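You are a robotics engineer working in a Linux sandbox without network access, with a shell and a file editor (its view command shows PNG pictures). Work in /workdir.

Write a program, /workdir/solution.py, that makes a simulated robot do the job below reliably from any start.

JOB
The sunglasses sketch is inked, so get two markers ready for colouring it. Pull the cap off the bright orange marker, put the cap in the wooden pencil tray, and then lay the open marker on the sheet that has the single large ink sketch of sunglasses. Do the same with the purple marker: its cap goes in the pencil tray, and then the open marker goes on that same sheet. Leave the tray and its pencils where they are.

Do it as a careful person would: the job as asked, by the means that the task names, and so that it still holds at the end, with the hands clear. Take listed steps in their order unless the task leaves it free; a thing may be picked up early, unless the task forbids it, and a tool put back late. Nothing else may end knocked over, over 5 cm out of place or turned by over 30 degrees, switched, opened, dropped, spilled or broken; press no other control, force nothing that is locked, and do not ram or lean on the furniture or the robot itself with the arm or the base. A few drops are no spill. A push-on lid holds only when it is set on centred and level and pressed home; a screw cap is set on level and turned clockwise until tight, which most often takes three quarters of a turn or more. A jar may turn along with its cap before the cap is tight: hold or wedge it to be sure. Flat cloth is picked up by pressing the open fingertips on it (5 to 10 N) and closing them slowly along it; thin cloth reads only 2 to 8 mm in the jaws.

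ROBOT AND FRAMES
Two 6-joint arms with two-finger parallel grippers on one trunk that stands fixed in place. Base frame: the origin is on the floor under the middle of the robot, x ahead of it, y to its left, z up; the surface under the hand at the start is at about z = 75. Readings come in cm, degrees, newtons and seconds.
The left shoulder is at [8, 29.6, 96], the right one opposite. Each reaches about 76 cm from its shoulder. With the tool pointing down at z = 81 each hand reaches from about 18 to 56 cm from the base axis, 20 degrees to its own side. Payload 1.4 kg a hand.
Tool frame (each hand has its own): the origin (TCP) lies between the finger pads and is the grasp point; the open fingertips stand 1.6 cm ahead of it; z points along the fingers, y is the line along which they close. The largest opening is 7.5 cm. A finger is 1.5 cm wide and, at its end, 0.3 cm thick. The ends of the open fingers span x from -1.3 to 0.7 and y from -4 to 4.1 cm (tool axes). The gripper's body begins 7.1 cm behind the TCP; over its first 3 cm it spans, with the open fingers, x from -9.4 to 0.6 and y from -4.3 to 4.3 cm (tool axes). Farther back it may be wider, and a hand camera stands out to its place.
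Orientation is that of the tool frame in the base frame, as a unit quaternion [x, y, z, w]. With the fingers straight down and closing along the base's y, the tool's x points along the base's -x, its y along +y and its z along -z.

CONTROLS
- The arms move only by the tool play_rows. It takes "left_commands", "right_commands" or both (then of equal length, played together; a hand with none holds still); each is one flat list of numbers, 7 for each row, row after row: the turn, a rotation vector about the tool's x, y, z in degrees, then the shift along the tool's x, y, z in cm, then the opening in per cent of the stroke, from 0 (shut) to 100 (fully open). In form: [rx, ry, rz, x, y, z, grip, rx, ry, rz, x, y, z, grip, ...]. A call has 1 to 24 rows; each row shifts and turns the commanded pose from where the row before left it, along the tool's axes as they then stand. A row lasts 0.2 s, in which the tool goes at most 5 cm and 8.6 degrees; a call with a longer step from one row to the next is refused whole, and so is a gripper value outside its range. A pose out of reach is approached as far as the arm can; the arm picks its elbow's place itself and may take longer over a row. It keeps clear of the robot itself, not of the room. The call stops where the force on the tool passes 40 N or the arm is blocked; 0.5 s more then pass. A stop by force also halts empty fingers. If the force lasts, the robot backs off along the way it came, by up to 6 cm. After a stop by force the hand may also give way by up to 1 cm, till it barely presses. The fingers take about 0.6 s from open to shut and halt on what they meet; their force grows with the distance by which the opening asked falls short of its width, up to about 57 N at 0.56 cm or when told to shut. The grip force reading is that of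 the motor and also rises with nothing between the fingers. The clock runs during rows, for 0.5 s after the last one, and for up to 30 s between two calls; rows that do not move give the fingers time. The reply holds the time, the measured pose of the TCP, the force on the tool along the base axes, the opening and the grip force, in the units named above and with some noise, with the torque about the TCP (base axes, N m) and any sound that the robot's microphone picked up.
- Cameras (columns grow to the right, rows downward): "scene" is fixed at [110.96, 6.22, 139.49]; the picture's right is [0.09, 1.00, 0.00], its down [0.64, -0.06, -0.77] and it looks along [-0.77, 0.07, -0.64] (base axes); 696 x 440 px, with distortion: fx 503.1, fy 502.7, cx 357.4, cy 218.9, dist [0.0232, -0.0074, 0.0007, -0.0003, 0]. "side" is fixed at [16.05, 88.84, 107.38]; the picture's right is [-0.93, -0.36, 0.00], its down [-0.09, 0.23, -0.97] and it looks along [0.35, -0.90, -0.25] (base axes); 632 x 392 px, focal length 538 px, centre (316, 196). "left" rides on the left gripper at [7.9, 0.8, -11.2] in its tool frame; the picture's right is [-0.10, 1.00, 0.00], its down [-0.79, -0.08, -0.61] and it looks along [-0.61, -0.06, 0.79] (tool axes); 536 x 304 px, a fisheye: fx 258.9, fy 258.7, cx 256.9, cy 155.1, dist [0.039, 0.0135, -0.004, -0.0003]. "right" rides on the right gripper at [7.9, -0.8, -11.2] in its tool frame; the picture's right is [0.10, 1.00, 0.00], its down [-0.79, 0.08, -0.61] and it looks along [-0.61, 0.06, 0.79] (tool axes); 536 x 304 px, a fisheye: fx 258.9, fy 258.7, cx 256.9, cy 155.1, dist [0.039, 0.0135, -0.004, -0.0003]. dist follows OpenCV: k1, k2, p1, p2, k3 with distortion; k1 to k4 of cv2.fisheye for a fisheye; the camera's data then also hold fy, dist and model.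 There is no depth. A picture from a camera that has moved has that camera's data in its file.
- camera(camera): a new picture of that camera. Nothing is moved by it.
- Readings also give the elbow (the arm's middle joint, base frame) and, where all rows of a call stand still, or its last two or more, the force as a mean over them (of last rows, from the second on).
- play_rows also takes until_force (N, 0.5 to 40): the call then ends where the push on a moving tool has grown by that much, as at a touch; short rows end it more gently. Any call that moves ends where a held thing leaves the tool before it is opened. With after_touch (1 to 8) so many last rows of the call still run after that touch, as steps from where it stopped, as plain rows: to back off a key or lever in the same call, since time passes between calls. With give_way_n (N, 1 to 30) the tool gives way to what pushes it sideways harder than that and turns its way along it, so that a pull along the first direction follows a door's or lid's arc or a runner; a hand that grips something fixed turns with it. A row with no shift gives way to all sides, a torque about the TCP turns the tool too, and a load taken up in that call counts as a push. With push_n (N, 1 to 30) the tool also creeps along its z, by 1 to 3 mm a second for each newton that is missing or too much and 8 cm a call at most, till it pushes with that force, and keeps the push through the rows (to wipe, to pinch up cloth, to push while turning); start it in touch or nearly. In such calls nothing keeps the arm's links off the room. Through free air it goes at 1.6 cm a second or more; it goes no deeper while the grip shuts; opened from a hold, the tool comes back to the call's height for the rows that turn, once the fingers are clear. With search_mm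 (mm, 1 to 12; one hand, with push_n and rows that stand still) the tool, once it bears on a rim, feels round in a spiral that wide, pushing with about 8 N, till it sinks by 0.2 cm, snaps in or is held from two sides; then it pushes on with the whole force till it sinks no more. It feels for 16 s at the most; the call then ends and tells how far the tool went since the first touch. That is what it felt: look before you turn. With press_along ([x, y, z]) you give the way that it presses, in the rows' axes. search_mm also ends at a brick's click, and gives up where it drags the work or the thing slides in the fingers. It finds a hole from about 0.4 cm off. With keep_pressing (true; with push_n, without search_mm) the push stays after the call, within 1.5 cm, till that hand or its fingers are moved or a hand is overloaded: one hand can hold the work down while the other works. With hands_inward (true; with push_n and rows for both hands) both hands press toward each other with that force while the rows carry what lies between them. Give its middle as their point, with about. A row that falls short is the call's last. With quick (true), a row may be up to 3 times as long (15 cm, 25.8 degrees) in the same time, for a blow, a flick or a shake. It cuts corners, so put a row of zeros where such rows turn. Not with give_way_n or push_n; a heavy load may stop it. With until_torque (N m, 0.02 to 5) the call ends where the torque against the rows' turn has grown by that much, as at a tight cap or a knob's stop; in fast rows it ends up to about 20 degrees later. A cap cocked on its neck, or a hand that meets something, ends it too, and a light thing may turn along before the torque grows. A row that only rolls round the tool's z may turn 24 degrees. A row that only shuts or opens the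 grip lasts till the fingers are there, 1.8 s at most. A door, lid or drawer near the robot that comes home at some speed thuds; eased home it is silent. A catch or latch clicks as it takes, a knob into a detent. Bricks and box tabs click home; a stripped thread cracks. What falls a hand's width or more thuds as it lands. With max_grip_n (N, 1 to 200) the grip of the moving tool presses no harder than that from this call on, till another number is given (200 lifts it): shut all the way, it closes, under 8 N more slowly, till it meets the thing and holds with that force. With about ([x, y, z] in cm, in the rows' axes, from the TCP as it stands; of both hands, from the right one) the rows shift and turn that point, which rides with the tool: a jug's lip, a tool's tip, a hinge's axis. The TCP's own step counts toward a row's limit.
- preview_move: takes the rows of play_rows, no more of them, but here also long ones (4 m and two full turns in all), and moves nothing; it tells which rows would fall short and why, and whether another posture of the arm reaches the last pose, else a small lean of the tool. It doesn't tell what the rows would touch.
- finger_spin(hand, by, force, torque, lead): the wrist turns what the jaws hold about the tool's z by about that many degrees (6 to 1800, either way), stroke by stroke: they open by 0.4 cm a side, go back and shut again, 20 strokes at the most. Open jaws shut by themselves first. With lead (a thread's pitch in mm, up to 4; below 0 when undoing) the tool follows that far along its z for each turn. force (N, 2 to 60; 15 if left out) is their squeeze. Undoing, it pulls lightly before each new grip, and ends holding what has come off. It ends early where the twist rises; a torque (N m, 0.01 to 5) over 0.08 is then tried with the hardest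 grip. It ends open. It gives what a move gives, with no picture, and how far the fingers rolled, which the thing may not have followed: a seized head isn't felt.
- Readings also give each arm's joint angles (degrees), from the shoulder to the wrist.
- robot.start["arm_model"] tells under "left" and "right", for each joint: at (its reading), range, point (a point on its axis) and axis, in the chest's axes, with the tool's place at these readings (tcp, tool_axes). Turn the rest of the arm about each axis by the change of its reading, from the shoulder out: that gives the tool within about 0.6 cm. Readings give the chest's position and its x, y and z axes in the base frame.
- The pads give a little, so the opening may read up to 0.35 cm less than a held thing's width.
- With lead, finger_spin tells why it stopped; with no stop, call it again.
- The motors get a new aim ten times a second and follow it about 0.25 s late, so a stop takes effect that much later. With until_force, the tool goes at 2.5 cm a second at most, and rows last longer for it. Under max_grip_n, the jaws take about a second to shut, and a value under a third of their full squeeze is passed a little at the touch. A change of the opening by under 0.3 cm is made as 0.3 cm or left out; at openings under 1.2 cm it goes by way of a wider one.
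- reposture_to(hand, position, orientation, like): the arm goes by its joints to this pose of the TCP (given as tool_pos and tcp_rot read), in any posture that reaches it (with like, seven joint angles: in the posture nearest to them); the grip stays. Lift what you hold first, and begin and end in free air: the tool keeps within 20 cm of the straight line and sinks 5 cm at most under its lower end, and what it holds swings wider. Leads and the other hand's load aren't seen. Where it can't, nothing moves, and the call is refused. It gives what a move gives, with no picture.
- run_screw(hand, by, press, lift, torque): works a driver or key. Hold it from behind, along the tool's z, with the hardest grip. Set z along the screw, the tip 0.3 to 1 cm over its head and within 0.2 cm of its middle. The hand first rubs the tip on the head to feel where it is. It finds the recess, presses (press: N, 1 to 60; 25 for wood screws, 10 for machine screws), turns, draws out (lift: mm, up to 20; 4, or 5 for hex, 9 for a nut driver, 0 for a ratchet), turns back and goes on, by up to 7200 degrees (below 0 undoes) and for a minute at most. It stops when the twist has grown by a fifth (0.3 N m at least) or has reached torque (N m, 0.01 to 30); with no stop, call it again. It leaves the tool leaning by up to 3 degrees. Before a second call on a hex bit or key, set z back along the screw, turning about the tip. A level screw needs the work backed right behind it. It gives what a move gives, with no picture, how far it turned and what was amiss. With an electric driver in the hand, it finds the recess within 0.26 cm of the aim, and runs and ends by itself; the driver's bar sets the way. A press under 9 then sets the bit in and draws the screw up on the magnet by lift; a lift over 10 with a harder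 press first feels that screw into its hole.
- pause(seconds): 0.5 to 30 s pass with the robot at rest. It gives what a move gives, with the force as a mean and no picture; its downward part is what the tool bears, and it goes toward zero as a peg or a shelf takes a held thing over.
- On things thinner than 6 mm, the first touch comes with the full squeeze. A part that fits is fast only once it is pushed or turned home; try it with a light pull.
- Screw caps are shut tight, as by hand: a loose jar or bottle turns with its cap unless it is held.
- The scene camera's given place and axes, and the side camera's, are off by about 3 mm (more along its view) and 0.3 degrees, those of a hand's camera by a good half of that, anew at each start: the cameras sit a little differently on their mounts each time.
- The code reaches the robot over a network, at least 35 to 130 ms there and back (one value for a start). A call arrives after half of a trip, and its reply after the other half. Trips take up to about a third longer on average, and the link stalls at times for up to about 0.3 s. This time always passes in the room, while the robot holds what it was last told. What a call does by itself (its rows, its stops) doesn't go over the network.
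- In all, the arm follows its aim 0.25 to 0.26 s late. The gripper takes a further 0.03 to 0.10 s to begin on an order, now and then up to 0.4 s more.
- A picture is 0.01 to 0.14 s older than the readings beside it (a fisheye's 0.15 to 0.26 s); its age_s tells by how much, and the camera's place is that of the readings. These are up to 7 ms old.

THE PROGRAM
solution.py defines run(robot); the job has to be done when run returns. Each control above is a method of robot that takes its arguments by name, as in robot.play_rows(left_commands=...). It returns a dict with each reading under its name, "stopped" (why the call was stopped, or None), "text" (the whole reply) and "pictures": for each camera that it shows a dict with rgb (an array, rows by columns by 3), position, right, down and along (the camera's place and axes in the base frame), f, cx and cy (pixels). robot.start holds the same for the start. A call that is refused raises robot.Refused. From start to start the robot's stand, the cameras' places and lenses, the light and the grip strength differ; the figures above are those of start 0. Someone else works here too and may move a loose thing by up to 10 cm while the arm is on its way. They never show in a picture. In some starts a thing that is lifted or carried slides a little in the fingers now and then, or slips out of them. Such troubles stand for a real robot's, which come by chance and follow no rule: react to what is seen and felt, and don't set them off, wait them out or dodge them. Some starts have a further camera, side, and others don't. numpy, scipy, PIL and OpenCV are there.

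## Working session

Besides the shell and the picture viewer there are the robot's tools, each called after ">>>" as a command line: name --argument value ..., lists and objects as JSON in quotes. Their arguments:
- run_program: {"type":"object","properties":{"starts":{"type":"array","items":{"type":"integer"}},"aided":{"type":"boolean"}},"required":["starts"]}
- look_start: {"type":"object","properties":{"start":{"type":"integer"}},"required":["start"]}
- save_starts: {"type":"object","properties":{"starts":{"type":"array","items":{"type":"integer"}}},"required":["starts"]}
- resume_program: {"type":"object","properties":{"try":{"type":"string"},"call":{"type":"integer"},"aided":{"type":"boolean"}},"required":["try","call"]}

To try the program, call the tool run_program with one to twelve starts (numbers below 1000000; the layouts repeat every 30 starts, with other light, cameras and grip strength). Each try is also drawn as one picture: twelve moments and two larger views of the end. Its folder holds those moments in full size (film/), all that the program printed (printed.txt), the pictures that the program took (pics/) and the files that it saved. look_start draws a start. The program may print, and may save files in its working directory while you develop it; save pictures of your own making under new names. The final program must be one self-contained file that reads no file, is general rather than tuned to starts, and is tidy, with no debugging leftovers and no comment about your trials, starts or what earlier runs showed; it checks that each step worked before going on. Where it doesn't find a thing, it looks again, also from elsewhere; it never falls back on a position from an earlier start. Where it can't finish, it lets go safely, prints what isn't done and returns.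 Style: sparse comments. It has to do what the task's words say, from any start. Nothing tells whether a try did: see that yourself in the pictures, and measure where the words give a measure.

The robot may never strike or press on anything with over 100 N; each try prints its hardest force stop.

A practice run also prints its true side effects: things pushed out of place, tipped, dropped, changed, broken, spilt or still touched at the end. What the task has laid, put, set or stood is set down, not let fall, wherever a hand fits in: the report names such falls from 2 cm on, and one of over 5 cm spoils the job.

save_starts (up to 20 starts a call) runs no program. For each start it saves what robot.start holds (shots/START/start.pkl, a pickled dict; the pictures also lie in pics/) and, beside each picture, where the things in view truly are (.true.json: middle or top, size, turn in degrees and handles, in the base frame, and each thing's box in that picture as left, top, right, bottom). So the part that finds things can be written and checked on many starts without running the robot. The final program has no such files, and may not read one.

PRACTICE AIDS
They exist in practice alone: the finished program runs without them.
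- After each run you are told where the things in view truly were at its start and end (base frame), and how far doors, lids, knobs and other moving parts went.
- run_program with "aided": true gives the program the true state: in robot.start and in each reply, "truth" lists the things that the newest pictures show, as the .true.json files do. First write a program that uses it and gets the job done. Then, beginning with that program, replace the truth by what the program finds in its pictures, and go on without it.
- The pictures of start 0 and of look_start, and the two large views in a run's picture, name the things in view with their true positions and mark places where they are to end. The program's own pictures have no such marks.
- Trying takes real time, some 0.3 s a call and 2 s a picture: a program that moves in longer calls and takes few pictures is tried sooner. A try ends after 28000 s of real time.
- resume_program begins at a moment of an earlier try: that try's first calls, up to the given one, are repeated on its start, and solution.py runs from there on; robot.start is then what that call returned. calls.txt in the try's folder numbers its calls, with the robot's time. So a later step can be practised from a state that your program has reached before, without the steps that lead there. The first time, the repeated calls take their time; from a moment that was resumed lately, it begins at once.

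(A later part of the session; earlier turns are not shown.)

```bash
cd /workdir && ls dev runs && cat dev/build.sh && cat dev/p_vision.py
```

```text
dev:
__pycache__
build.sh
core.py
ed.py
exp1.py
exp2.py
mot.py
p_job.py
p_motion.py
p_vision.py
sheet.py
spy.py
t1.py
t10.py
t11.py
t12.py
t13.py
t14.py
t2.py
t3.py
t4.py
t5.py
t6.py
t7.py
t8.py
t9.py
tr.sh
util.py

runs:
003_start0
004_start2
005_start2
006_start2
007_start2
008_start2
010_start1
010_start3
010_start4
010_start5
010_start6
010_start7
010_start8
010_start9
011_start10
011_start11
011_start12
012_start13
012_start14
012_start15
012_start16
012_start17
012_start18
012_start19
012_start20
#!/bin/sh
cd /workdir; cat dev/p_vision.py dev/p_motion.py dev/p_job.py > dev/core.py; cat dev/core.py "$@" > solution.py; python -c "import ast;ast.parse(open('solution.py').read())" && wc -l dev/core.py
"""Uncap the orange and the purple marker: caps into the pencil tray, markers onto the sketch.

The left hand holds the barrel and the right hand pulls the cap. Lengths are in cm, angles in degrees.
"""
from dataclasses import dataclass

import cv2
import numpy as np
from scipy.spatial.transform import Rotation

UP = np.array([0.0, 0.0, 1.0])
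DESK_Z = 75.0
DESK_MIDDLE, DESK_HALF = np.array([43.0, 8.0, DESK_Z]), (26.0, 58.0)

# A marker along its axis, from the middle of the open marker toward the nib.
TAIL, BAND, SHOULDER, CAP_END = -7.5, (-3.9, -2.4), 4.45, 8.35
CAP_MIDDLE = (SHOULDER + CAP_END) / 2
RADIUS = 0.76
PROFILE = ((TAIL, BAND[0], SHOULDER, CAP_END), (0.67, RADIUS, RADIUS, 0.62))
TRAY_HALF, TRAY_RIM, PENCIL_TOP, PENCIL_PITCH = (10.0, 3.75), 1.6, 1.1, 2.1
SHEET_HALF = (13.7, 10.6)
FINGERTIP = 1.6
GRIPPER_BODY = ((-9.4, 0.7), (-5.2, 5.2), (-7.0, -10.0))

# Height of the plane on which a kind of thing is matched, its half size, and the least score that counts.
KINDS = {"marker": (RADIUS, (8.0, RADIUS), 0.55), "cap": (RADIUS, (2.0, RADIUS), 0.5),
         "tray": (1.5, TRAY_HALF, 0.33), "sheet": (0.0, SHEET_HALF, 0.48)}

DOWN = np.diag([-1.0, 1.0, -1.0])
JOINT_STIFFNESS = np.array([80, 80, 80, 80, 10, 10, 10])
PARK = np.array([30.0, 36.0, 92.0, 0.0, 0.0, 0.0])
LOOKOUTS = ((28, 8), (32, 28), (42, 12))
MEETING = np.array([42.0, 0.0, 80.4])
LEAN = 50
CARRY_Z = 80.8
CAP_DEPTH = 0.8
TRAY_RELEASE_Z = 78.0
SHEET_GAP = 0.55
COLOURS = ("orange", "purple")
ATTEMPTS = 8


def unit(v):
    return v / (np.linalg.norm(v, axis=-1, keepdims=True) + 1e-9)


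def grid(*axes):
    return np.stack(np.meshgrid(*axes, indexing="ij"), -1).reshape(-1, len(axes))


def ramp(value, low, high):
    return np.clip((value - low) / (high - low), 0, 1)


def share(value, unseen=0.35):
    """Mean evidence over the last axis; hidden samples count as doubtful."""
    return np.where(np.isnan(value), unseen, value).mean(-1)


@dataclass
class Thing:
    centre: np.ndarray
    axis: np.ndarray
    score: float = 1.0

    @property
    def heading(self):
        return np.degrees(np.arctan2(self.axis[1], self.axis[0]))

    def point(self, along, across=0.0):
        return self.centre + along * self.axis + across * np.cross(UP, self.axis)

    def local(self, points):
        return (points - self.centre) @ np.array([self.axis, np.cross(UP, self.axis)]).T

    def gap(self, points, half):
        """How far points lie outside the thing's outline; negative inside."""
        return (np.abs(self.local(points)) - half).max(-1)


class View:
    """A picture scaled so that the desk's wood has a red value of 1; what is hidden reads NaN."""

    def __init__(self, picture):
        self.camera = picture
        self.eye = np.asarray(picture["position"], float)
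        self.axes = np.array([picture[k] for k in ("right", "down", "along")], float)
        rgb = np.asarray(picture["rgb"], np.float32) + 4
        r, g, b = np.moveaxis(rgb, -1, 0)
        wood = (r > 1.35 * g) & (g > 1.35 * b) & (r > 60)
        self.rgb = rgb / np.float32(np.median(r[wood] if wood.any() else r))

    def project(self, points):
        x, y, z = np.moveaxis((points - self.eye) @ self.axes.T, -1, 0)
        cam = self.camera
        k = cam.get("dist", np.zeros(5))
        if cam.get("model") == "fisheye":
            r = np.hypot(x, y) + 1e-9
            t = np.arctan2(r, z)
            gain = t * np.polyval([k[3], k[2], k[1], k[0], 1], np.minimum(t * t, 3)) / r
            u, v = x * gain, y * gain
        else:
            x, y = x / np.maximum(z, 1e-3), y / np.maximum(z, 1e-3)
            r2 = np.minimum(x * x + y * y, 2)
            gain = np.polyval([k[4], k[1], k[0], 1], r2) + 2 * (k[2] * y + k[3] * x)
            u, v = x * gain + k[3] * r2, y * gain + k[2] * r2
        return np.stack([cam["f"] * u + cam["cx"], cam.get("fy", cam["f"]) * v + cam["cy"]], -1)

    def sample(self, pixels):
        return cv2.remap(self.rgb, np.clip(pixels, -9, 9999).astype(np.float32), None,
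                         cv2.INTER_LINEAR, borderValue=(np.nan,) * 3)

    def hide(self, corners):
        outline = self.project(np.array(corners)).clip(-9999, 9999).astype(np.int32)
        cv2.fillConvexPoly(self.rgb, cv2.convexHull(outline), (np.nan,) * 3)

    def hide_gripper(self, position, axes, opening):
        levels = (((-1.3, 0.7), 0.4, FINGERTIP), ((-9.4, 0.7), 3.0, -6.1))
        parts = [[(x, side * (opening / 2 + y), z) for xs, thick, z in levels for x in xs for y in (0, thick)]
                 for side in (-1, 1)]
        parts.append(grid(*GRIPPER_BODY))
        for corners in parts:
            self.hide(position + np.array(corners) @ axes.T)


class Plan:
    """A view redrawn to scale on a plane, where flat models are matched by place and heading."""

    SCALE = 5

    def __init__(self, view, origin, half, axes=((1, 0, 0), (0, 1, 0))):
        self.origin, self.half, self.axes = origin, np.array(half, float), np.array(axes, float)
        size = (2 * self.half * self.SCALE).astype(int)
        fine = grid(*[(np.arange(2 * n) + 0.5) / (2 * self.SCALE) for n in size]) - self.half
        rgb = view.sample(view.project(origin + fine @ self.axes).reshape(*(2 * size), 2))
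        self.r, self.g, self.b = cv2.split(cv2.resize(rgb, None, fx=0.5, fy=0.5, interpolation=cv2.INTER_AREA))

    def blur(self, layer, width):
        return cv2.blur(np.nan_to_num(layer), (int(width * self.SCALE) | 1,) * 2)

    def peaks(self, layer, width):
        kernel = np.ones((int(width * self.SCALE) | 1,) * 2, np.uint8)
        return cv2.morphologyEx(np.nan_to_num(layer), cv2.MORPH_TOPHAT, kernel)

    def seeds(self, layer, stride, count):
        cells = layer[::stride, ::stride]
        best = np.unravel_index(np.argsort(-cells, axis=None)[:count], cells.shape)
        return (np.stack(best, -1) * stride + 0.5) / self.SCALE - self.half

    def match(self, model, seeds, headings, step, slide=2):
        poses = np.c_[np.repeat(seeds, len(headings), 0), np.tile(np.radians(headings), len(seeds))]

        def at(layer, along, across=0.0):
            a, b = (np.ravel(v) for v in np.broadcast_arrays(along, across))
            cos, sin = np.cos(poses[:, 2:]), np.sin(poses[:, 2:])
            i = (poses[:, :1] + a * cos - b * sin + self.half[0]) * self.SCALE
            j = (poses[:, 1:2] + a * sin + b * cos + self.half[1]) * self.SCALE
            return cv2.remap(layer, np.float32(j - 0.5), np.float32(i - 0.5), cv2.INTER_LINEAR, borderValue=np.nan)

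        nudges = grid(*[(-1, 0, 1)] * 3) * (step, step, np.radians(2.5))
        best = poses[np.argsort(-model(at))[:24]]
        ahead = np.c_[np.cos(best[:, 2]), np.sin(best[:, 2]), np.zeros(len(best))]
        poses = np.vstack([best + shift * ahead for shift in np.arange(-slide, slide, 0.25)])
        for shrink in (1, 1, 0.5, 0.5, 0.25):
            poses = (poses[np.argsort(-model(at))[:12], None] + nudges * shrink).reshape(-1, 3)
        scores = model(at)
        x, y, turn = poses[np.argmax(scores)]
        return Thing(self.origin + (x, y) @ self.axes, (np.cos(turn), np.sin(turn)) @ self.axes, scores.max())

    def tint(self, colour):
        return (self.r - self.g) / 0.3 if colour == "orange" else np.maximum(self.b - self.g, 0) / 0.3

    def marker(self, colour, headings=range(0, 360, 6)):
        tint, pale = self.tint(colour), np.log(np.minimum(self.g, self.b))
        barrel = np.array([-6.7, -5.8, -4.8, -1.4, -0.5, 0.4, 1.3, 2.2])
        band = np.mean(BAND)

        def model(at):
            inside = (at(tint, barrel, -0.35) + at(tint, barrel, 0.35)) / 2
            beside = np.fmax(at(tint, barrel, -1.4), at(tint, barrel, 1.4))
            ring = at(pale, band + np.array([-0.4, 0.4])) - np.fmax(at(pale, band - 1.5), at(pale, band + 1.5))
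            ends = at(tint, [TAIL + 0.8, SHOULDER - 1.8]) - at(tint, [TAIL - 1.0, SHOULDER + 2.9])
            return share(np.tanh(1.5 * (inside - beside))).clip(0) * (
                0.3 + 0.5 * share(np.tanh(2 * ring)) + 0.2 * share(np.tanh(2 * ends)))

        return self.match(model, self.seeds(self.blur(self.peaks(tint, 3), 1), 2, 220), headings, 0.3)

    def capped_end(self, colour):
        tint, light = self.tint(colour), np.log(np.maximum(self.r, self.b))
        barrel, cap = np.array([0.4, 1.1, 1.8, 2.5]), np.array([5.0, 5.9, 6.8, 7.7])

        def model(at):
            beside = np.fmax(at(tint, barrel, -1.3), at(tint, barrel, 1.3))
            body = share(np.tanh((at(tint, barrel, -0.45) + at(tint, barrel, 0.45)) / 2 - beside))
            sides = [share(np.tanh(2 * (at(light, cap, 1.1 * k) - at(light, cap, 0.4 * k)))) for k in (-1, 1)]
            ends = [share(np.tanh(2 * (at(light, s + d, [-0.3, 0, 0.3]) - at(light, s - d, [-0.3, 0, 0.3]))))
                    for s, d in ((SHOULDER, -0.35), (SHOULDER, -0.9), (CAP_END, 0.8))]
            return np.sqrt(body.clip(0)) * np.mean(sides + ends, 0)

        seeds = grid(np.arange(-3, 3.1, 0.4) - CAP_MIDDLE, np.arange(-3.6, 3.7, 0.4))
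        return self.match(model, seeds, range(-30, 31, 3), 0.2)

    def cap(self, colour):
        magenta = np.log(self.r * self.b / self.g ** 2)
        if colour == "orange":
            hue = (ramp(self.r / self.g, 1.35, 1.6) * ramp(magenta, -0.1, 0.08) * ramp(magenta, 0.55, 0.4)
                   * ramp(self.r, 1.25, 1.05))
        else:
            hue = ramp(self.b / self.g, 1.1, 1.35) * ramp(self.r / self.b, 1.3, 1.1) * ramp(self.b, 0.95, 0.7)
        depth = magenta - np.log(self.g) + 0.5 * hue
        along, across = np.array([-1.45, -0.5, 0.5, 1.45]), np.array([-0.35, 0.35])

        def model(at):
            sides = [at(depth, along, 0.4 * k) - at(depth, along, 1.2 * k) for k in (-1, 1)]
            ends = [at(depth, 1.5 * k, across) - at(depth, 2.8 * k, across) for k in (-1, 1)]
            outline = np.sort([share(np.tanh(step)) for step in sides + ends], axis=0).clip(0)
            return share(at(hue, along[:, None], across)) * ([0.35, 0.25, 0.2, 0.2] @ outline)

        seeds = self.seeds(self.blur(hue * self.peaks(depth, 3), 1.2), 2, 300)
        return self.match(model, seeds, range(0, 180, 10), 0.2)

    def tray(self):
        red, light = np.log(self.r / self.g), np.log(self.g)
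        dull = ramp(red, 0.55, 0.38) * ramp(self.g / self.b, 1.05, 1.2) * ramp(self.r, 1.35, 1.05)
        along, across = np.linspace(-8.5, 8.5, 10), np.linspace(-2.8, 2.8, 6)
        length, width = np.array(TRAY_HALF) - 0.22

        def rim(at, a, b, da, db):
            inner, top, outer = (at(light, a + k * da, b + k * db) for k in (-0.5, 0, 0.5))
            border = np.abs(top - outer) + np.abs(at(red, a, b) - at(red, a + 0.5 * da, b + 0.5 * db))
            return share(np.tanh(5 * (top - inner)) * np.tanh(6 * border) * ramp(at(red, a, b), 0.55, 0.4), 0.25)

        def model(at):
            floor = share(at(dull, along[:, None], [-2.9, -1.1, 1.1, 2.9]), 0.6)
            sides = sum(rim(at, along, k * width, 0, k) for k in (-1, 1))
            ends = sum(rim(at, k * length, across, k, 0) for k in (-1, 1))
            pencil = np.fmax.reduce([at(red, 0.8 * along, b) for b in (-0.9, -0.45, 0, 0.45, 0.9)])
            others = np.fmin.reduce([at(red, 0.8 * along, b) for b in (-2.5, -2, 2, 2.5)])
            return floor * (0.22 * sides + 0.13 * ends + 0.3 * share(np.tanh(2.5 * (pencil - others))))

        stripe = self.peaks(red, 1.6) * self.blur(dull, 5)
        return self.match(model, self.seeds(self.blur(stripe, 3), 2, 500), range(0, 180, 4), 0.25, slide=8)

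    def sheet(self):
        paper = ramp(self.r / self.b, 1.6, 1.35) * ramp(self.g, 0.6, 0.8)
        ink = ramp(self.peaks(-np.log(self.r), 1.2), 0.2, 0.4) * ramp(self.blur(paper, 3), 0.55, 0.7)
        inked = ramp(self.blur(ink * (self.r < 1.5 * self.b), 3), 0.01, 0.06) + 0 * paper
        length, width = SHEET_HALF
        steps = np.linspace(-0.85, 0.85, 7)

        def border(at, layer, margin):
            return np.c_[at(layer, steps[:, None] * length, [-width - margin, width + margin]),
                         at(layer, [[-length - margin], [length + margin]], steps * width)]

        def model(at):
            edge = sum(share(border(at, paper, -m) - border(at, paper, m)) for m in (0.5, 1.5)) / 2
            filled = share(at(paper, steps[::2, None] * length, steps[::2] * width), 0.7)
            drawn = ramp(share(at(inked, np.linspace(-7, 7, 5)[:, None], [-2.5, 0, 2.5]), 0.1), 0.1, 0.4)
            clean = 1 - share(border(at, inked, -2.0), 0.1)
            return filled * drawn * clean * (0.4 + 0.6 * edge)

        seeds = self.seeds(self.blur(inked, 9) * self.blur(paper, 18), 7, 220)
        return self.match(model, seeds, range(0, 180, 8), 0.7)


def rod_outline(eye, centre, axis, first, last):
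    """Points on a marker's outline and colour borders between two stations, with their outward directions."""
    stations = np.arange(first + 0.5, last - 0.4, 0.3)
    rings = np.array([s for s in (TAIL, *BAND, SHOULDER, CAP_END) if first <= s <= last])
    side = unit(np.cross(axis, centre - eye))
    front = np.cross(axis, side)
    points, normals = [], []
    for sign in (-1, 1):
        points += [centre + s * axis + sign * np.interp(s, *PROFILE) * side for s in stations]
        normals += [sign * side] * len(stations)
    for s in rings:
        outward = axis * np.sign(s)
        face_shows = s in (TAIL, CAP_END) and (eye - centre - s * axis) @ outward > 0
        for turn in np.linspace(-0.6, 0.6, 5):
            spoke = np.cos(turn) * (-front if face_shows else front) + np.sin(turn) * side
            points.append(centre + s * axis + np.interp(s, *PROFILE) * spoke)
            normals.append(outward)
    return np.array(points), np.array(normals)


def fit_rod(view, rod, first, last):
    """Refine a marker's pose in space on its edges; its apparent size gives the distance."""
    pivot = (first + last) / 2
    side = unit(np.cross(rod.axis, rod.centre - view.eye))
    tilts = np.array([side, np.cross(rod.axis, side)])
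    doubt = np.array([1.2, 1.2, 1.2, 0.1, 0.05])

    def pose(x):
        axis = unit(rod.axis + x[3:] @ tilts)
        return rod.point(pivot) + x[:3] - pivot * axis, axis

    def pixels(x, shift=0.0):
        points, normals = rod_outline(view.eye, *pose(x), first, last)
        return view.project(points + shift * normals)

    x = np.zeros(5)
    offsets = np.arange(-10, 10.1, 0.25)
    for window in (6, 6, 5, 4, 4, 3, 2, 1.5):
        edge = pixels(x)
        normal = unit(pixels(x, 0.05) - edge)
        line = edge[:, None] + offsets[:, None] * normal[:, None]
        colours = np.mean([view.sample(line + k * (normal[:, None, ::-1] * (1, -1))) for k in (-2, -1, 0, 1, 2)], 0)
        change = 1.4 * (np.sqrt(colours[:, 8:]) - np.sqrt(colours[:, :-8]))
        strength = np.linalg.norm(change - 0.6 * change.mean(-1, keepdims=True), axis=-1)
        seen = np.isfinite(strength[:, np.abs(offsets[4:-4]) < 3]).all(1)
        strength = np.nan_to_num(strength)
        best = np.argmax(strength * np.exp(-0.5 * (offsets[4:-4] / (1.5 * window)) ** 2), 1)
        miss, sharp = offsets[4:-4][best], ramp(strength[np.arange(len(best)), best], 0.02, 0.12)
        weight = seen * sharp / (1 + (2 * miss / window) ** 2)
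        slope = np.stack([((pixels(x + d) - edge) * normal).sum(1) / 0.01 for d in 0.01 * np.eye(5)], 1)
        x = x + np.linalg.solve(slope.T * weight @ slope + np.diag(doubt ** -2), slope.T * weight @ miss - x / doubt ** 2)
    return Thing(*pose(x), (seen * sharp * (np.abs(miss) < 1.3)).sum() / max(seen.sum(), 30))
```

```bash
cd /workdir && cat dev/p_motion.py
```

```text
class Setback(Exception):
    """A step did not work; the job takes stock and goes on from what it finds."""


def frame(angles):
    """Tool axes for a heading, a lean to the left and a lean forward; zeros point the fingers down."""
    return Rotation.from_euler("ZXY", np.multiply(angles, (1, 1, -1)), degrees=True).as_matrix() @ DOWN


def angles_of(axes):
    return Rotation.from_matrix(axes @ DOWN).as_euler("ZXY", degrees=True) * (1, 1, -1)


def wrap(angle):
    return (angle + 180) % 360 - 180


def at_height(pose, z):
    return np.r_[pose[:2], z, pose[3:]]


class Hand:
    """One arm's latest readings and what it holds. A pose is x, y, z and the angles of frame()."""

    def __init__(self, side, start):
        self.side, self.sign = side, 1 if side == "left" else -1
        self.model, self.chest = start["arm_model"][side], np.array(start["chest position"], float)
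        self.opening = 100
        self.load = None
        self.grasp = None
        self.read(start)

    def read(self, reply):
        self.position = np.array(reply[f"{self.side}_tool_pos"], float)
        self.axes = Rotation.from_quat(reply[f"{self.side}_tcp_rot"]).as_matrix()
        self.pose = np.r_[self.position, angles_of(self.axes)]
        self.width = reply[f"{self.side}_width"]
        self.joints = np.array(reply[f"{self.side}_joint angles"], float)

    def hold(self, name, thing):
        """Note where the load sits in the tool's axes; the closing fingers have centred it."""
        centred = self.axes * (1, 0, 1)
        self.load, self.grasp = name, Thing((thing.centre - self.position) @ centred, unit(thing.axis @ centred))

    def held(self):
        return Thing(self.position + self.axes @ self.grasp.centre, self.axes @ self.grasp.axis)

    def pose_for(self, centre, heading, lean=0):
        """The pose that holds the load level with its middle at centre."""
        angles = heading, lean, np.degrees(np.arctan(-self.grasp.axis[2] / self.grasp.axis[0]))
        return np.r_[centre - frame(angles) @ self.grasp.centre, angles]

    def bearing(self, point):
        x, y = point[:2] - self.model["point"][0][:2]
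        return np.degrees(np.arctan2(y, x))

    def headings(self, thing):
        """The tool headings along a thing that the wrist can turn to, the handier one first."""
        bearing = self.bearing(thing.centre)
        both = sorted((thing.heading, wrap(thing.heading + 180)), key=lambda h: abs(h - bearing / 2))
        return [h for h in both if abs(h - bearing) < 108]

    def kinematics(self, joints):
        """Tool position, tool axes and the position's change with each joint."""
        turn, shift, points, axes = np.eye(3), self.chest, [], []
        for point, axis, angle in zip(self.model["point"], self.model["axis"], joints - self.model["at"]):
            points.append(turn @ point + shift)
            axes.append(turn @ axis)
            turn = turn @ Rotation.from_rotvec(angle * np.array(axis), degrees=True).as_matrix()
            shift = points[-1] - turn @ point
        position = turn @ self.model["tcp"] + shift
        return position, turn @ np.transpose(self.model["tool_axes"]), np.cross(axes, position - points)


class Rig:
    """Moves both hands. Every move is planned from the measured pose, so sag never adds up."""

    def __init__(self, robot):
        self.robot = robot
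        self.left, self.right = self.hands = [Hand(side, robot.start) for side in ("left", "right")]
        self.sounds = ""

    @staticmethod
    def commands(paths):
        def rows(hand, path):
            for (p0, a0), (p1, a1) in zip(path, path[1:]):
                yield from (*Rotation.from_matrix(a0.T @ a1).as_rotvec(degrees=True), *(p1 - p0) @ a0, hand.opening)

        return {f"{hand.side}_commands": [float(v) for v in rows(hand, path)] for hand, path in paths.items()}

    @staticmethod
    def path(poses):
        return [(pose[:3], frame(pose[3:])) for pose in poses]

    def play(self, paths):
        try:
            reply = self.robot.play_rows(**self.commands(paths))
        except self.robot.Refused as refusal:
            raise Setback(f"a move was refused: {refusal}") from refusal
        self.sounds += str(reply.get("heard", ""))
        trouble = reply["stopped"]
        for hand in self.hands:
            hand.read(reply)
            if hand.load and hand.width < 0.8:
                trouble, hand.load = f"the {hand.load} slipped out of the fingers", None
        if trouble:
            raise Setback(trouble)

    def reaches(self, hand, *poses):
        stops = [hand.pose, *poses]
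        way = np.vstack([hand.pose] + [np.linspace(a, b, 7)[1:] for a, b in zip(stops, poses)])
        try:
            return "short" not in self.robot.preview_move(**self.commands({hand: self.path(way)}))["text"]
        except self.robot.Refused:
            return False

    def move(self, goals, step=3.0):
        changes = [goal - hand.pose for hand, goal in goals.items()]
        count = int(max(max(np.linalg.norm(c[:3]) / step, np.abs(c[3:]).sum() / 8) for c in changes)) + 1
        paths = {hand: self.path([*np.linspace(hand.pose, goal, count + 1), goal]) for hand, goal in goals.items()}
        for first in range(0, count + 1, 24):
            self.play({hand: path[first:first + 25] for hand, path in paths.items()})

    def settle(self, hand, goal, step=3.0, within=0.2):
        for _ in range(4):
            if np.linalg.norm((goal - hand.pose) * (1, 1, 1, 0.05, 0.05, 0.05)) < within:
                return
            self.move({hand: goal}, step)
            if np.linalg.norm(goal[:3] - hand.position) > 4:
                raise Setback(f"the {hand.side} hand fell short")

    def grip(self, hand, opening):
        if hand.opening != opening:
            hand.opening, hand.load = opening, None
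            self.play({hand: self.path([hand.pose] * 2)})

    def rise(self, hand, z):
        if hand.position[2] < z - 1:
            self.settle(hand, at_height(hand.pose, z), step=1.5, within=1.0)

    def lower(self, hand, goal, feel=0.0):
        """Ease down to the goal, or up to feel below it; a stall is a touch. Tells whether it touched."""
        self.move({hand: at_height(goal, goal[2] + 0.7)}, step=0.8)
        floor, heights, sent = goal[2] - feel, [hand.position[2]], 0.0
        while heights[-1] > floor + 0.12:
            drop = np.clip(heights[-1] - floor, 0.2, 0.35)
            self.move({hand: at_height((goal + hand.pose) / 2, heights[-1] - drop)})
            heights.append(hand.position[2])
            sent += drop
            if len(heights) > 2 and heights[-3] - heights[-1] < 0.18:
                self.move({hand: at_height(hand.pose, 2 * heights[-1] + sent - heights[0])})
                return True
        return False

    def look(self, camera):
        view = View(self.robot.camera(camera=camera)["pictures"][camera])
        for hand in self.hands:
            if camera in (hand.side, "scene"):
                view.hide_gripper(hand.position, hand.axes, hand.width)
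        return view

    def pull_apart(self, direction):
        """Bend both soft arms so that they pull with a growing force along one line, till the hands part."""
        joints = {hand: hand.joints for hand in self.hands}
        apart = (self.right.position - self.left.position) @ direction

        def bent(hand, force):
            torques = hand.kinematics(joints[hand])[2] @ (-hand.sign * force * direction) / 100
            return hand.kinematics(joints[hand] + np.degrees(torques / JOINT_STIFFNESS))[:2]

        def aims(force):
            # The hands spring to their aims when the cap gives, so both rise till those are clear of the desk.
            poses = [bent(hand, force) for hand in self.hands]
            lowest = min((position + grid(*GRIPPER_BODY) @ axes.T)[:, 2].min() for position, axes in poses)
            return [(position + np.clip(CARRY_Z - lowest, 0, force / 3) * UP, axes) for position, axes in poses]

        def load(forces):
            self.play(dict(zip(self.hands, zip(*map(aims, forces)))))

        forces = [0, *np.arange(4, 32, 1.5)]
        for pair in zip(forces, forces[1:]):
            load(np.linspace(*pair, 3))
            if (self.right.position - self.left.position) @ direction > apart + (5 if "pop" in self.sounds else 9):
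                return
        load(forces[::-1])
        raise Setback("the cap did not come off")
```

```bash
cd /workdir && cat dev/p_job.py; cat dev/spy.py; cat dev/ed.py dev/tr.sh dev/sheet.py
```

```text
class Job:
    def __init__(self, robot):
        self.rig = Rig(robot)
        self.left, self.right = self.rig.hands
        self.seen = {}
        self.opened = set()
        self.placed = set()
        self.misses = 0
        self.desk_error = {hand: 0.15 for hand in self.rig.hands}

    def detect(self, name, view, near=None, reach=20.0):
        *colour, kind = name.split()
        height, _, threshold = KINDS[kind]
        origin, half = (DESK_MIDDLE, DESK_HALF) if near is None else (near, (reach, reach))
        plan = Plan(view, np.r_[origin[:2], DESK_Z + height], half)
        thing = getattr(plan, kind)(*colour)
        return thing if thing.score > threshold else None

    def detect_cap(self, name, view, near=None, reach=20.0):
        marker = name.replace("cap", "marker")
        barrel = self.left.held() if self.left.load == marker else self.detect(marker, view, near, reach + 8)
        if barrel:
            view.hide([barrel.point(a, b) + c * UP for a, b, c in grid((-8.5, 8), (-1.2, 1.2), (-0.8, 0.8))])
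        return self.detect(name, view, near, reach)

    def spot(self, name, view, near=None, reach=20.0):
        return (self.detect_cap if name.endswith("cap") else self.detect)(name, view, near, reach)

    def survey(self):
        """Look over the desk with the scene camera; returns what shows."""
        view, found = self.rig.look("scene"), {}
        for name in ("tray", "sheet", *(f"{c} marker" for c in COLOURS), *(f"{c} cap" for c in self.opened)):
            if name not in (self.left.load, self.right.load) and (thing := self.spot(name, view)):
                found[name] = thing
        self.seen.update(found)
        return found

    def sightings(self, name):
        """Places where a thing seems to be: by the scene camera, then with the arms aside, then by the hands'."""
        yield self.survey().get(name)
        self.park(*[hand for hand in self.rig.hands if not hand.load])
        yield self.survey().get(name)
        for x, y in LOOKOUTS:
            for hand in self.rig.hands:
                pose = np.array([x, hand.sign * y, CARRY_Z if hand.load else 90, 0, 0, 0])
                if hand.load:
                    pose[5] = hand.pose[5]
                if self.rig.reaches(hand, pose):
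                    self.travel(hand, pose)
                    yield self.spot(name, self.rig.look(hand.side), pose[:3] + (10, 0, 0), 24)
                    if not hand.load:
                        self.park(hand)

    def find(self, name):
        for thing in filter(None, self.sightings(name)):
            self.seen[name] = thing
            return thing
        raise Setback(f"the {name} is not to be found")

    def clearance(self, points, *ignored):
        return min([thing.gap(points, half_size(name)).min() for name, thing in self.seen.items()
                    if name not in (*ignored, self.left.load, self.right.load)], default=np.inf)

    def travel(self, hand, pose, within=1.0):
        self.rig.rise(hand, CARRY_Z)
        self.rig.settle(hand, pose, within=within)

    def park(self, *hands):
        goals = {hand: PARK * (1, hand.sign, 1, 1, 1, 1) for hand in hands}
        goals = {hand: goal for hand, goal in goals.items() if np.abs(goal - hand.pose).max() > 5}
        for hand in goals:
            self.rig.rise(hand, CARRY_Z + 2)
            hand.opening = 100
        if goals:
            self.rig.move(goals)

    def make_room(self, hand, point):
        """Take the other hand away from a point that this one is going to."""
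        other = self.right if hand is self.left else self.left
        if not other.load:
            self.park(other)
        elif other.sign * (other.position[1] - point[1]) < 17:
            self.travel(other, other.pose_for(np.array([38, point[1] + 20 * other.sign, CARRY_Z - 0.8]), 0))

    def grasps(self, hand, name, thing):
        """Poses with the fingertips on the desk on both sides of a thing; leaning ones reach farther."""
        for lean in (0, 15, 30, -15):
            for heading in hand.headings(thing):
                nib_ahead = abs(wrap(heading - thing.heading)) < 90
                point = thing.point(0 if name.endswith("cap") else -2 if nib_ahead else -1)
                angles = heading, 0, lean if abs(heading - hand.bearing(point)) < 90 else -lean
                axes = frame(angles)
                above = -min(axes[2] @ (x, 0, FINGERTIP) for x in (-1.3, 0.7)) - RADIUS
                yield np.r_[point + above * axes[:, 2] / axes[2, 2], angles]

    def first_in_reach(self, hand, poses):
        for pose in poses:
            bearing = np.radians(hand.bearing(pose))
            margin = np.array([np.cos(bearing), np.sin(bearing), 0, 0, 0, 0]) * 1.5
            if self.rig.reaches(hand, at_height(pose + margin, CARRY_Z + 2), pose + margin, pose):
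                return pose
        return None

    def home_in(self, hand, name, thing, pose):
        """Follow a thing with the hand's camera till the hand hovers over it; returns it and the grasp pose."""
        hand.opening, height = 100, 7
        for _ in range(7):
            over = np.r_[pose[:3] - frame(pose[3:]) @ (-0.5 * (height - 3), 0, height), pose[3:]]
            self.travel(hand, over, within=0.3 if height == 3 else 1.5)
            thing = self.spot(name, self.rig.look(hand.side), thing.centre, 20 if name.endswith("marker") else 8)
            if not thing:
                break
            self.seen[name] = thing
            aim = min(self.grasps(hand, name, thing), key=lambda p: np.abs(p - pose)[3:].sum())
            change = np.linalg.norm((aim - pose) * (1, 1, 0, 0.08, 0, 0))
            if height == 3 and change < 0.8:
                return thing, aim
            pose, height = (aim, 3) if change < 3 else (self.first_in_reach(hand, self.grasps(hand, name, thing)), 7)
            if pose is None:
                break
        return None

    def close_on(self, hand, name, thing, pose):
        self.rig.grip(hand, (44, 34, 56)[self.misses % 3])
        under = {n for n in ("sheet", "tray") if n in self.seen and self.seen[n].gap(pose[:3], half_size(n)) < 2.5}
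        if "sheet" in under:
            # Fingertips that press on the paper drag it along.
            self.rig.lower(hand, at_height(pose, pose[2] + self.desk_error[hand] + 0.3 - 0.1 * (self.misses % 3)))
        elif self.rig.lower(hand, pose, feel=0.8) and hand.position[2] < pose[2] + 0.5:
            self.desk_error[hand] = hand.position[2] - pose[2]
        if hand.position[2] < pose[2] + 0.9:
            self.rig.grip(hand, 0)
        if not 1.0 < hand.width < 1.9:
            self.misses += 1
            raise Setback(f"the fingers missed the {name}")
        hand.hold(name, Thing(thing.centre + self.desk_error[hand] * UP, thing.axis))
        self.rig.rise(hand, CARRY_Z)

    def take(self, hand, name):
        """Get a marker or a loose cap into the hand; the other hand fetches what lies beyond its reach."""
        other = self.right if hand is self.left else self.left
        for thing in filter(None, self.sightings(name)):
            self.make_room(hand, thing.centre)
            picker, pose = hand, self.first_in_reach(hand, self.grasps(hand, name, thing))
            if pose is None and other.sign * thing.centre[1] > -5:
                self.park(hand)
                self.put_aside(other)
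                picker, pose = other, self.first_in_reach(other, self.grasps(other, name, thing))
            if pose is not None and (aim := self.home_in(picker, name, thing, pose)):
                self.close_on(picker, name, *aim)
                if picker is other:
                    self.put_aside(other)
                    raise Setback(f"the {name} had to be brought within reach")
                return
        raise Setback(f"the {name} is not to be found within reach")

    def release(self, hand, pose):
        self.rig.lower(hand, pose)
        self.seen[hand.load] = hand.held()
        self.rig.grip(hand, 32)
        self.rig.rise(hand, CARRY_Z + 2)
        hand.opening = 100

    def put_aside(self, hand):
        """Set a hand's load down on a free patch of desk that both hands reach."""
        if hand.load:
            self.survey()
            length = np.linspace(-1, 1, 7)[:, None] * (half_size(hand.load)[0], 0, 0)
            places = grid(range(32, 44, 2), range(-12, 14, 2), [DESK_Z + RADIUS + self.desk_error[hand] + 0.4])
            places = sorted(places, key=lambda p: 0.1 * np.hypot(p[0] - 35, p[1]) - min(self.clearance(p + length), 5))
            pose = self.first_in_reach(hand, (hand.pose_for(place, 0) for place in places[:12]))
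            if pose is None:
                pose = hand.pose_for(np.r_[hand.held().centre[:2], places[0][2]], hand.pose[3])
            self.travel(hand, at_height(pose, CARRY_Z))
            self.release(hand, pose)

    def reach_for_cap(self, colour, ahead):
        """Lead the right fingers round the cap of the marker that the left hand holds out."""
        rod, toward = self.left.held(), frame((0, LEAN, 0))[:, 2]
        for gap, opening, within in ((9, 75, 2.5), (4.5, 75, 0.6), (2, 65, 0.4), (0, 55, 0.2), (0, 55, 0.3)):
            if gap < 4.5:
                view = self.rig.look("right")
                plane = rod.axis, unit(np.cross(rod.axis, toward))
                rough = Plan(view, rod.point(CAP_MIDDLE), (10, 7), plane).capped_end(colour)
                rod = fit_rod(view, rough, 0, CAP_END)
                if rough.score < 0.3 or rod.score < 0.5:
                    return None
            across = unit(np.cross(toward, -ahead * rod.axis))
            angles = angles_of(np.c_[np.cross(across, toward), across, toward])
            # The fingers are wider toward the front, where they must stay off the barrel.
            point = rod.point(CAP_MIDDLE + (0 if ahead > 0 else 0.8)) - (CAP_DEPTH + gap) * toward
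            self.right.opening = opening
            self.rig.settle(self.right, np.r_[point, angles], step=3 if gap > 2 else 1, within=within)
        return rod

    def uncap(self, colour):
        ahead = -np.sign(self.left.grasp.axis[0])
        self.park(self.right)
        self.travel(self.left, self.left.pose_for(MEETING - (2.5 * ahead, 0, 0), 0, -LEAN), within=0.5)
        self.rig.sounds = ""
        try:
            rod = self.reach_for_cap(colour, ahead)
            if not rod:
                raise Setback(f"the {colour} cap does not show where it should be")
            self.rig.grip(self.right, 0)
            if not 1.0 < self.right.width < 1.9:
                raise Setback(f"the fingers missed the {colour} cap")
            self.right.hold(f"{colour} cap", Thing(rod.point(CAP_MIDDLE), rod.axis))
            self.rig.pull_apart(unit(self.left.held().axis + self.right.held().axis))
            self.opened.add(colour)
        except Setback:
            if "pop" in self.rig.sounds:
                self.opened.add(colour)
            elif self.right.load and not self.left.load:
                cap = self.right.held()
                self.right.hold(f"{colour} marker", Thing(cap.point(-CAP_MIDDLE), cap.axis))
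            else:
                self.rig.grip(self.right, 55)
            raise
        finally:
            self.part_hands()

    def part_hands(self):
        back = (0, -7, 0.5) if self.right.load else -7 * self.right.axes[:, 2]
        self.rig.move({self.right: self.right.pose + (*back, 0, 0, 0)})
        self.rig.move({hand: hand.pose_for(np.array([38, 11 * hand.sign, CARRY_Z - 0.8]), 0) if hand.load
                       else np.array([36, 14 * hand.sign, CARRY_Z + 5, 0, 0, 0]) for hand in self.rig.hands})

    def inspect(self, hand, name, near):
        """Whether a cap lies in the tray or a marker on the sheet, as the hand's camera shows it from above."""
        holder = "tray" if name.endswith("cap") else "sheet"
        poses = [np.array([x, near[1], 86, 0, 0, 0]) for x in np.clip(near[0] - np.array([6, 10, 15]), 28, None)]
        pose = self.first_in_reach(hand, poses)
        if pose is not None:
            self.travel(hand, pose, within=2.5)
        for camera in (hand.side, "scene"):
            view = self.rig.look(camera)
            place, thing = self.spot(holder, view, near, 26), self.spot(name, view, near, 18)
            if place and thing and lies_in(name, thing, holder, place):
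                return True
        return False

    def stow(self, name):
        tray = self.find("tray")
        for _ in range(4):
            self.make_room(self.right, tray.centre)
            grooves = [tray.point(a, b * PENCIL_PITCH / 2) for a in (3, -3, 5.5, -5.5) for b in (1, -1)]
            grooves.sort(key=lambda p: abs(tray.local(p)[0]) + 0.1 * p[0] - 2 * min(self.clearance(p, "tray"), 4))
            pose = self.first_in_reach(self.right, (
                at_height(self.right.pose_for(groove, heading, lean), TRAY_RELEASE_Z)
                for lean in (0, 20, -20) for groove in grooves for heading in self.right.headings(tray)))
            if pose is None:
                raise Setback("the tray is out of reach")
            self.travel(self.right, at_height(pose, CARRY_Z), within=0.5)
            again = self.survey().get("tray", tray)
            close = self.spot("tray", self.rig.look("right"), tray.centre, 18)
            if close and np.linalg.norm(again.centre - tray.centre) < 1.5:
                close.axis *= np.sign(close.axis @ tray.axis)
                error = tray.local(pose[:3])[1] - close.local(pose[:3])[1]
                if abs(error) < 3:
                    pose[:3] += error * np.cross(UP, tray.axis)
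                    pose[3] += wrap(close.heading - tray.heading)
                    self.rig.settle(self.right, at_height(pose, CARRY_Z - 0.5), within=0.4)
                    self.release(self.right, pose)
                    return self.inspect(self.right, name, tray.centre)
            tray = self.find("tray")
        raise Setback("the tray does not show under the hand")

    def lay(self, name):
        self.park(self.right)
        sheet = self.find("sheet")
        for _ in range(4):
            length = np.linspace(-7.5, 7.5, 7)[:, None] * sheet.axis
            places = [sheet.point(a, b) for a in (0, -3, 3) for b in (3, -3, 0, 6, -6)]
            places.sort(key=lambda p: np.linalg.norm(np.abs(sheet.local(p)) - (0, 3)) - 0.1 * p[1]
                        - 3 * min(self.clearance(p + length, "sheet"), 4))
            lift = (RADIUS + self.desk_error[self.left] + SHEET_GAP) * UP
            pose = self.first_in_reach(self.left, (
                self.left.pose_for(place + lift, heading, lean)
                for lean in (0, 20, -20) for place in places for heading in self.left.headings(sheet)))
            if pose is None:
                raise Setback("the sheet is out of reach")
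            self.travel(self.left, at_height(pose, CARRY_Z), within=0.6)
            again = self.spot("sheet", self.rig.look("left"), sheet.centre, 26)
            if not again or np.linalg.norm(again.centre - sheet.centre) > 3:
                again = self.find("sheet")
            if np.linalg.norm(again.centre - sheet.centre) < 3 and np.abs(pose - self.left.pose)[:2].max() < 2:
                self.release(self.left, pose)
                return self.inspect(self.left, name, sheet.centre)
            sheet = again
        raise Setback("the sheet does not show under the hand")

    def advance(self, colour):
        marker, cap = f"{colour} marker", f"{colour} cap"
        if self.right.load == marker:
            self.park(self.left)
            self.put_aside(self.right)
        if colour not in self.opened:
            if self.left.load != marker:
                self.take(self.left, marker)
            self.uncap(colour)
        for hand, name, put in ((self.right, cap, self.stow), (self.left, marker, self.lay)):
            if name not in self.placed:
                if hand.load != name:
                    self.take(hand, name)
                if not put(name):
                    raise Setback(f"the {name} is not where it was put")
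                self.placed.add(name)

    def work(self):
        for colour in COLOURS:
            for _ in range(ATTEMPTS):
                try:
                    self.advance(colour)
                    break
                except Setback as setback:
                    print(f"Setback: {setback}.")
                    for hand in self.rig.hands:
                        if not hand.load and hand.opening == 0:
                            self.rig.grip(hand, 44)
        for hand in self.rig.hands:
            self.put_aside(hand)
        self.park(*self.rig.hands)
        print(self.placed)


def half_size(name):
    return KINDS[name.split()[-1]][1]


def lies_in(name, thing, holder, place):
    ends = np.array([thing.point(k * (half_size(name)[0] - 1)) for k in (-1, 1)])
    return place.gap(ends, half_size(holder)).max() < 0


def run(robot):
    Job(robot).work()


# ---- development wrapper ----
import pickle, sys, traceback, time
np.set_printoptions(precision=2, suppress=True, linewidth=200)
class Spy:
    def __init__(s, robot):
        s.robot = robot; s.start = robot.start; s.Refused = robot.Refused; s.n = 0; s.T = {}; s.r = robot.start
        s.f = open('trace.txt', 'w'); s.hook = None; s.up(robot.start)
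    def up(s, r):
        for t in r.get('truth', []):
            if 'centre' in t: s.T[t['name']] = t
    def log(s, *a): print(*a, file=s.f, flush=True)
    def __getattr__(s, a):
        def f(**k):
            who = '>'.join(x.name for x in traceback.extract_stack()[:-1] if hasattr(Job, x.name) or hasattr(Rig, x.name)).replace('work>advance>', '').replace('>move>play', '')
            if s.hook: k = s.hook(s, a, k, who) or k
            r = getattr(s.robot, a)(**k); s.n += 1; s.up(r)
            if a == 'camera':
                c = k['camera']; pickle.dump({c: r['pictures'][c], 'r': {k: v for k, v in s.r.items() if k not in ('pictures', 'text')}, 'truth': list(s.T.values()), 'who': who}, open(f's{s.n:03d}_{c}.pkl', 'wb'))
                s.log(s.n, 'CAM', c, who)
            elif a == 'preview_move':
                s.log(s.n, 'PREVIEW', r['text'][:150])
            else:
                s.r = r
                s.log(s.n, r['time_s'], who, *[f"{h[0].upper()}{r[h+'_tool_pos']}{np.round(angles_of(Rotation.from_quat(r[h+'_tcp_rot']).as_matrix())).astype(int).tolist()} w{r[h+'_width']} F{np.round(r[h+'_ft_force']).astype(int).tolist()}" for h in ('left', 'right') if h + '_commands' in k],
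                      *[f"{k}: {v}" for k, v in r.items() if v and (k in ('stopped', 'heard') or 'short' in k)],
                      *[(n[:2] + n[-3:], t['centre'], t.get('yaw'), t.get('tilt')) for n, t in s.T.items() if n[:5] in ('carro', 'grape')])
            return r
        return f
_run = run
def run(robot):
    spy = Spy(robot)
    def wrap_(o, n):
        g = getattr(o, n) if not isinstance(o, dict) else o[n]
        def f(*a, **k):
            t = g(*a, **k); spy.log('     ', n, *[x for x in a if isinstance(x, str)], *((t.centre, round(float(t.heading), 1), round(float(t.axis[2]), 2), 'score', round(float(t.score), 2)) if isinstance(t, Thing) else (t,))); return t
        setattr(o, n, f) if not isinstance(o, dict) else o.update({n: f})
    for n in ('marker', 'cap', 'tray', 'sheet', 'capped_end', 'held_marker', 'is_open'):
        if hasattr(Plan, n): wrap_(Plan, n)
    for n in ('fit_rod', 'is_open'):
        if n in globals(): wrap_(globals(), n)
    Setback.__init__ = lambda e, m: (Exception.__init__(e, m), spy.log('SETBACK', m))[0]
    if 'inject' in globals(): spy.hook = inject
    _run(spy)
    print('calls', spy.n, 'time', spy.r['time_s'])
def sub(f,*pairs):
    f='/workdir/dev/p_'+f+'.py'; s=open(f).read()
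    for a,b in zip(pairs[::2],pairs[1::2]):
        assert s.count(a)==1,(a,s.count(a)); s=s.replace(a,b)
    open(f,'w').write(s)
def between(f,a,b,new):
    f='/workdir/dev/p_'+f+'.py'; s=open(f).read(); i=s.index(a); j=s.index(b,i) if b else len(s)
    open(f,'w').write(s[:i]+new+s[j:])
#!/bin/sh
# tr.sh RUN FROM TO
awk -v a=$2 -v b=$3 '/^[0-9]/{n=$1} n>=a && n<=b' /workdir/runs/$1/trace.txt | grep -v "PREVIEW every" | sed -e 's/>settle//; s/>travel//; s/>sightings//; s/>look//; s/ 0.0 score/ s/; s/ 75.76\]/]/; s/  */ /g' | cut -c1-${4:-170}
import sys,pickle,cv2,numpy as np,glob
ims=[]
for a in sys.argv[1:]:
    if '_' in a: run=a; continue
    f=glob.glob(f'/workdir/runs/{run}/s{int(a):03d}_*.pkl')[0]; c=f.split('_')[-1][:-4]
    im=pickle.load(open(f,'rb'))[c]['rgb'][:,:,::-1].copy()
    im=cv2.resize(im,(600,340),interpolation=cv2.INTER_CUBIC); cv2.putText(im,run+' '+a,(5,15),0,.5,(0,255,255),1); ims.append(im)
if len(ims)%2: ims.append(ims[0]*0)
cv2.imwrite('/workdir/view/a.png',np.vstack([np.hstack(ims[i:i+2]) for i in range(0,len(ims),2)]))
```

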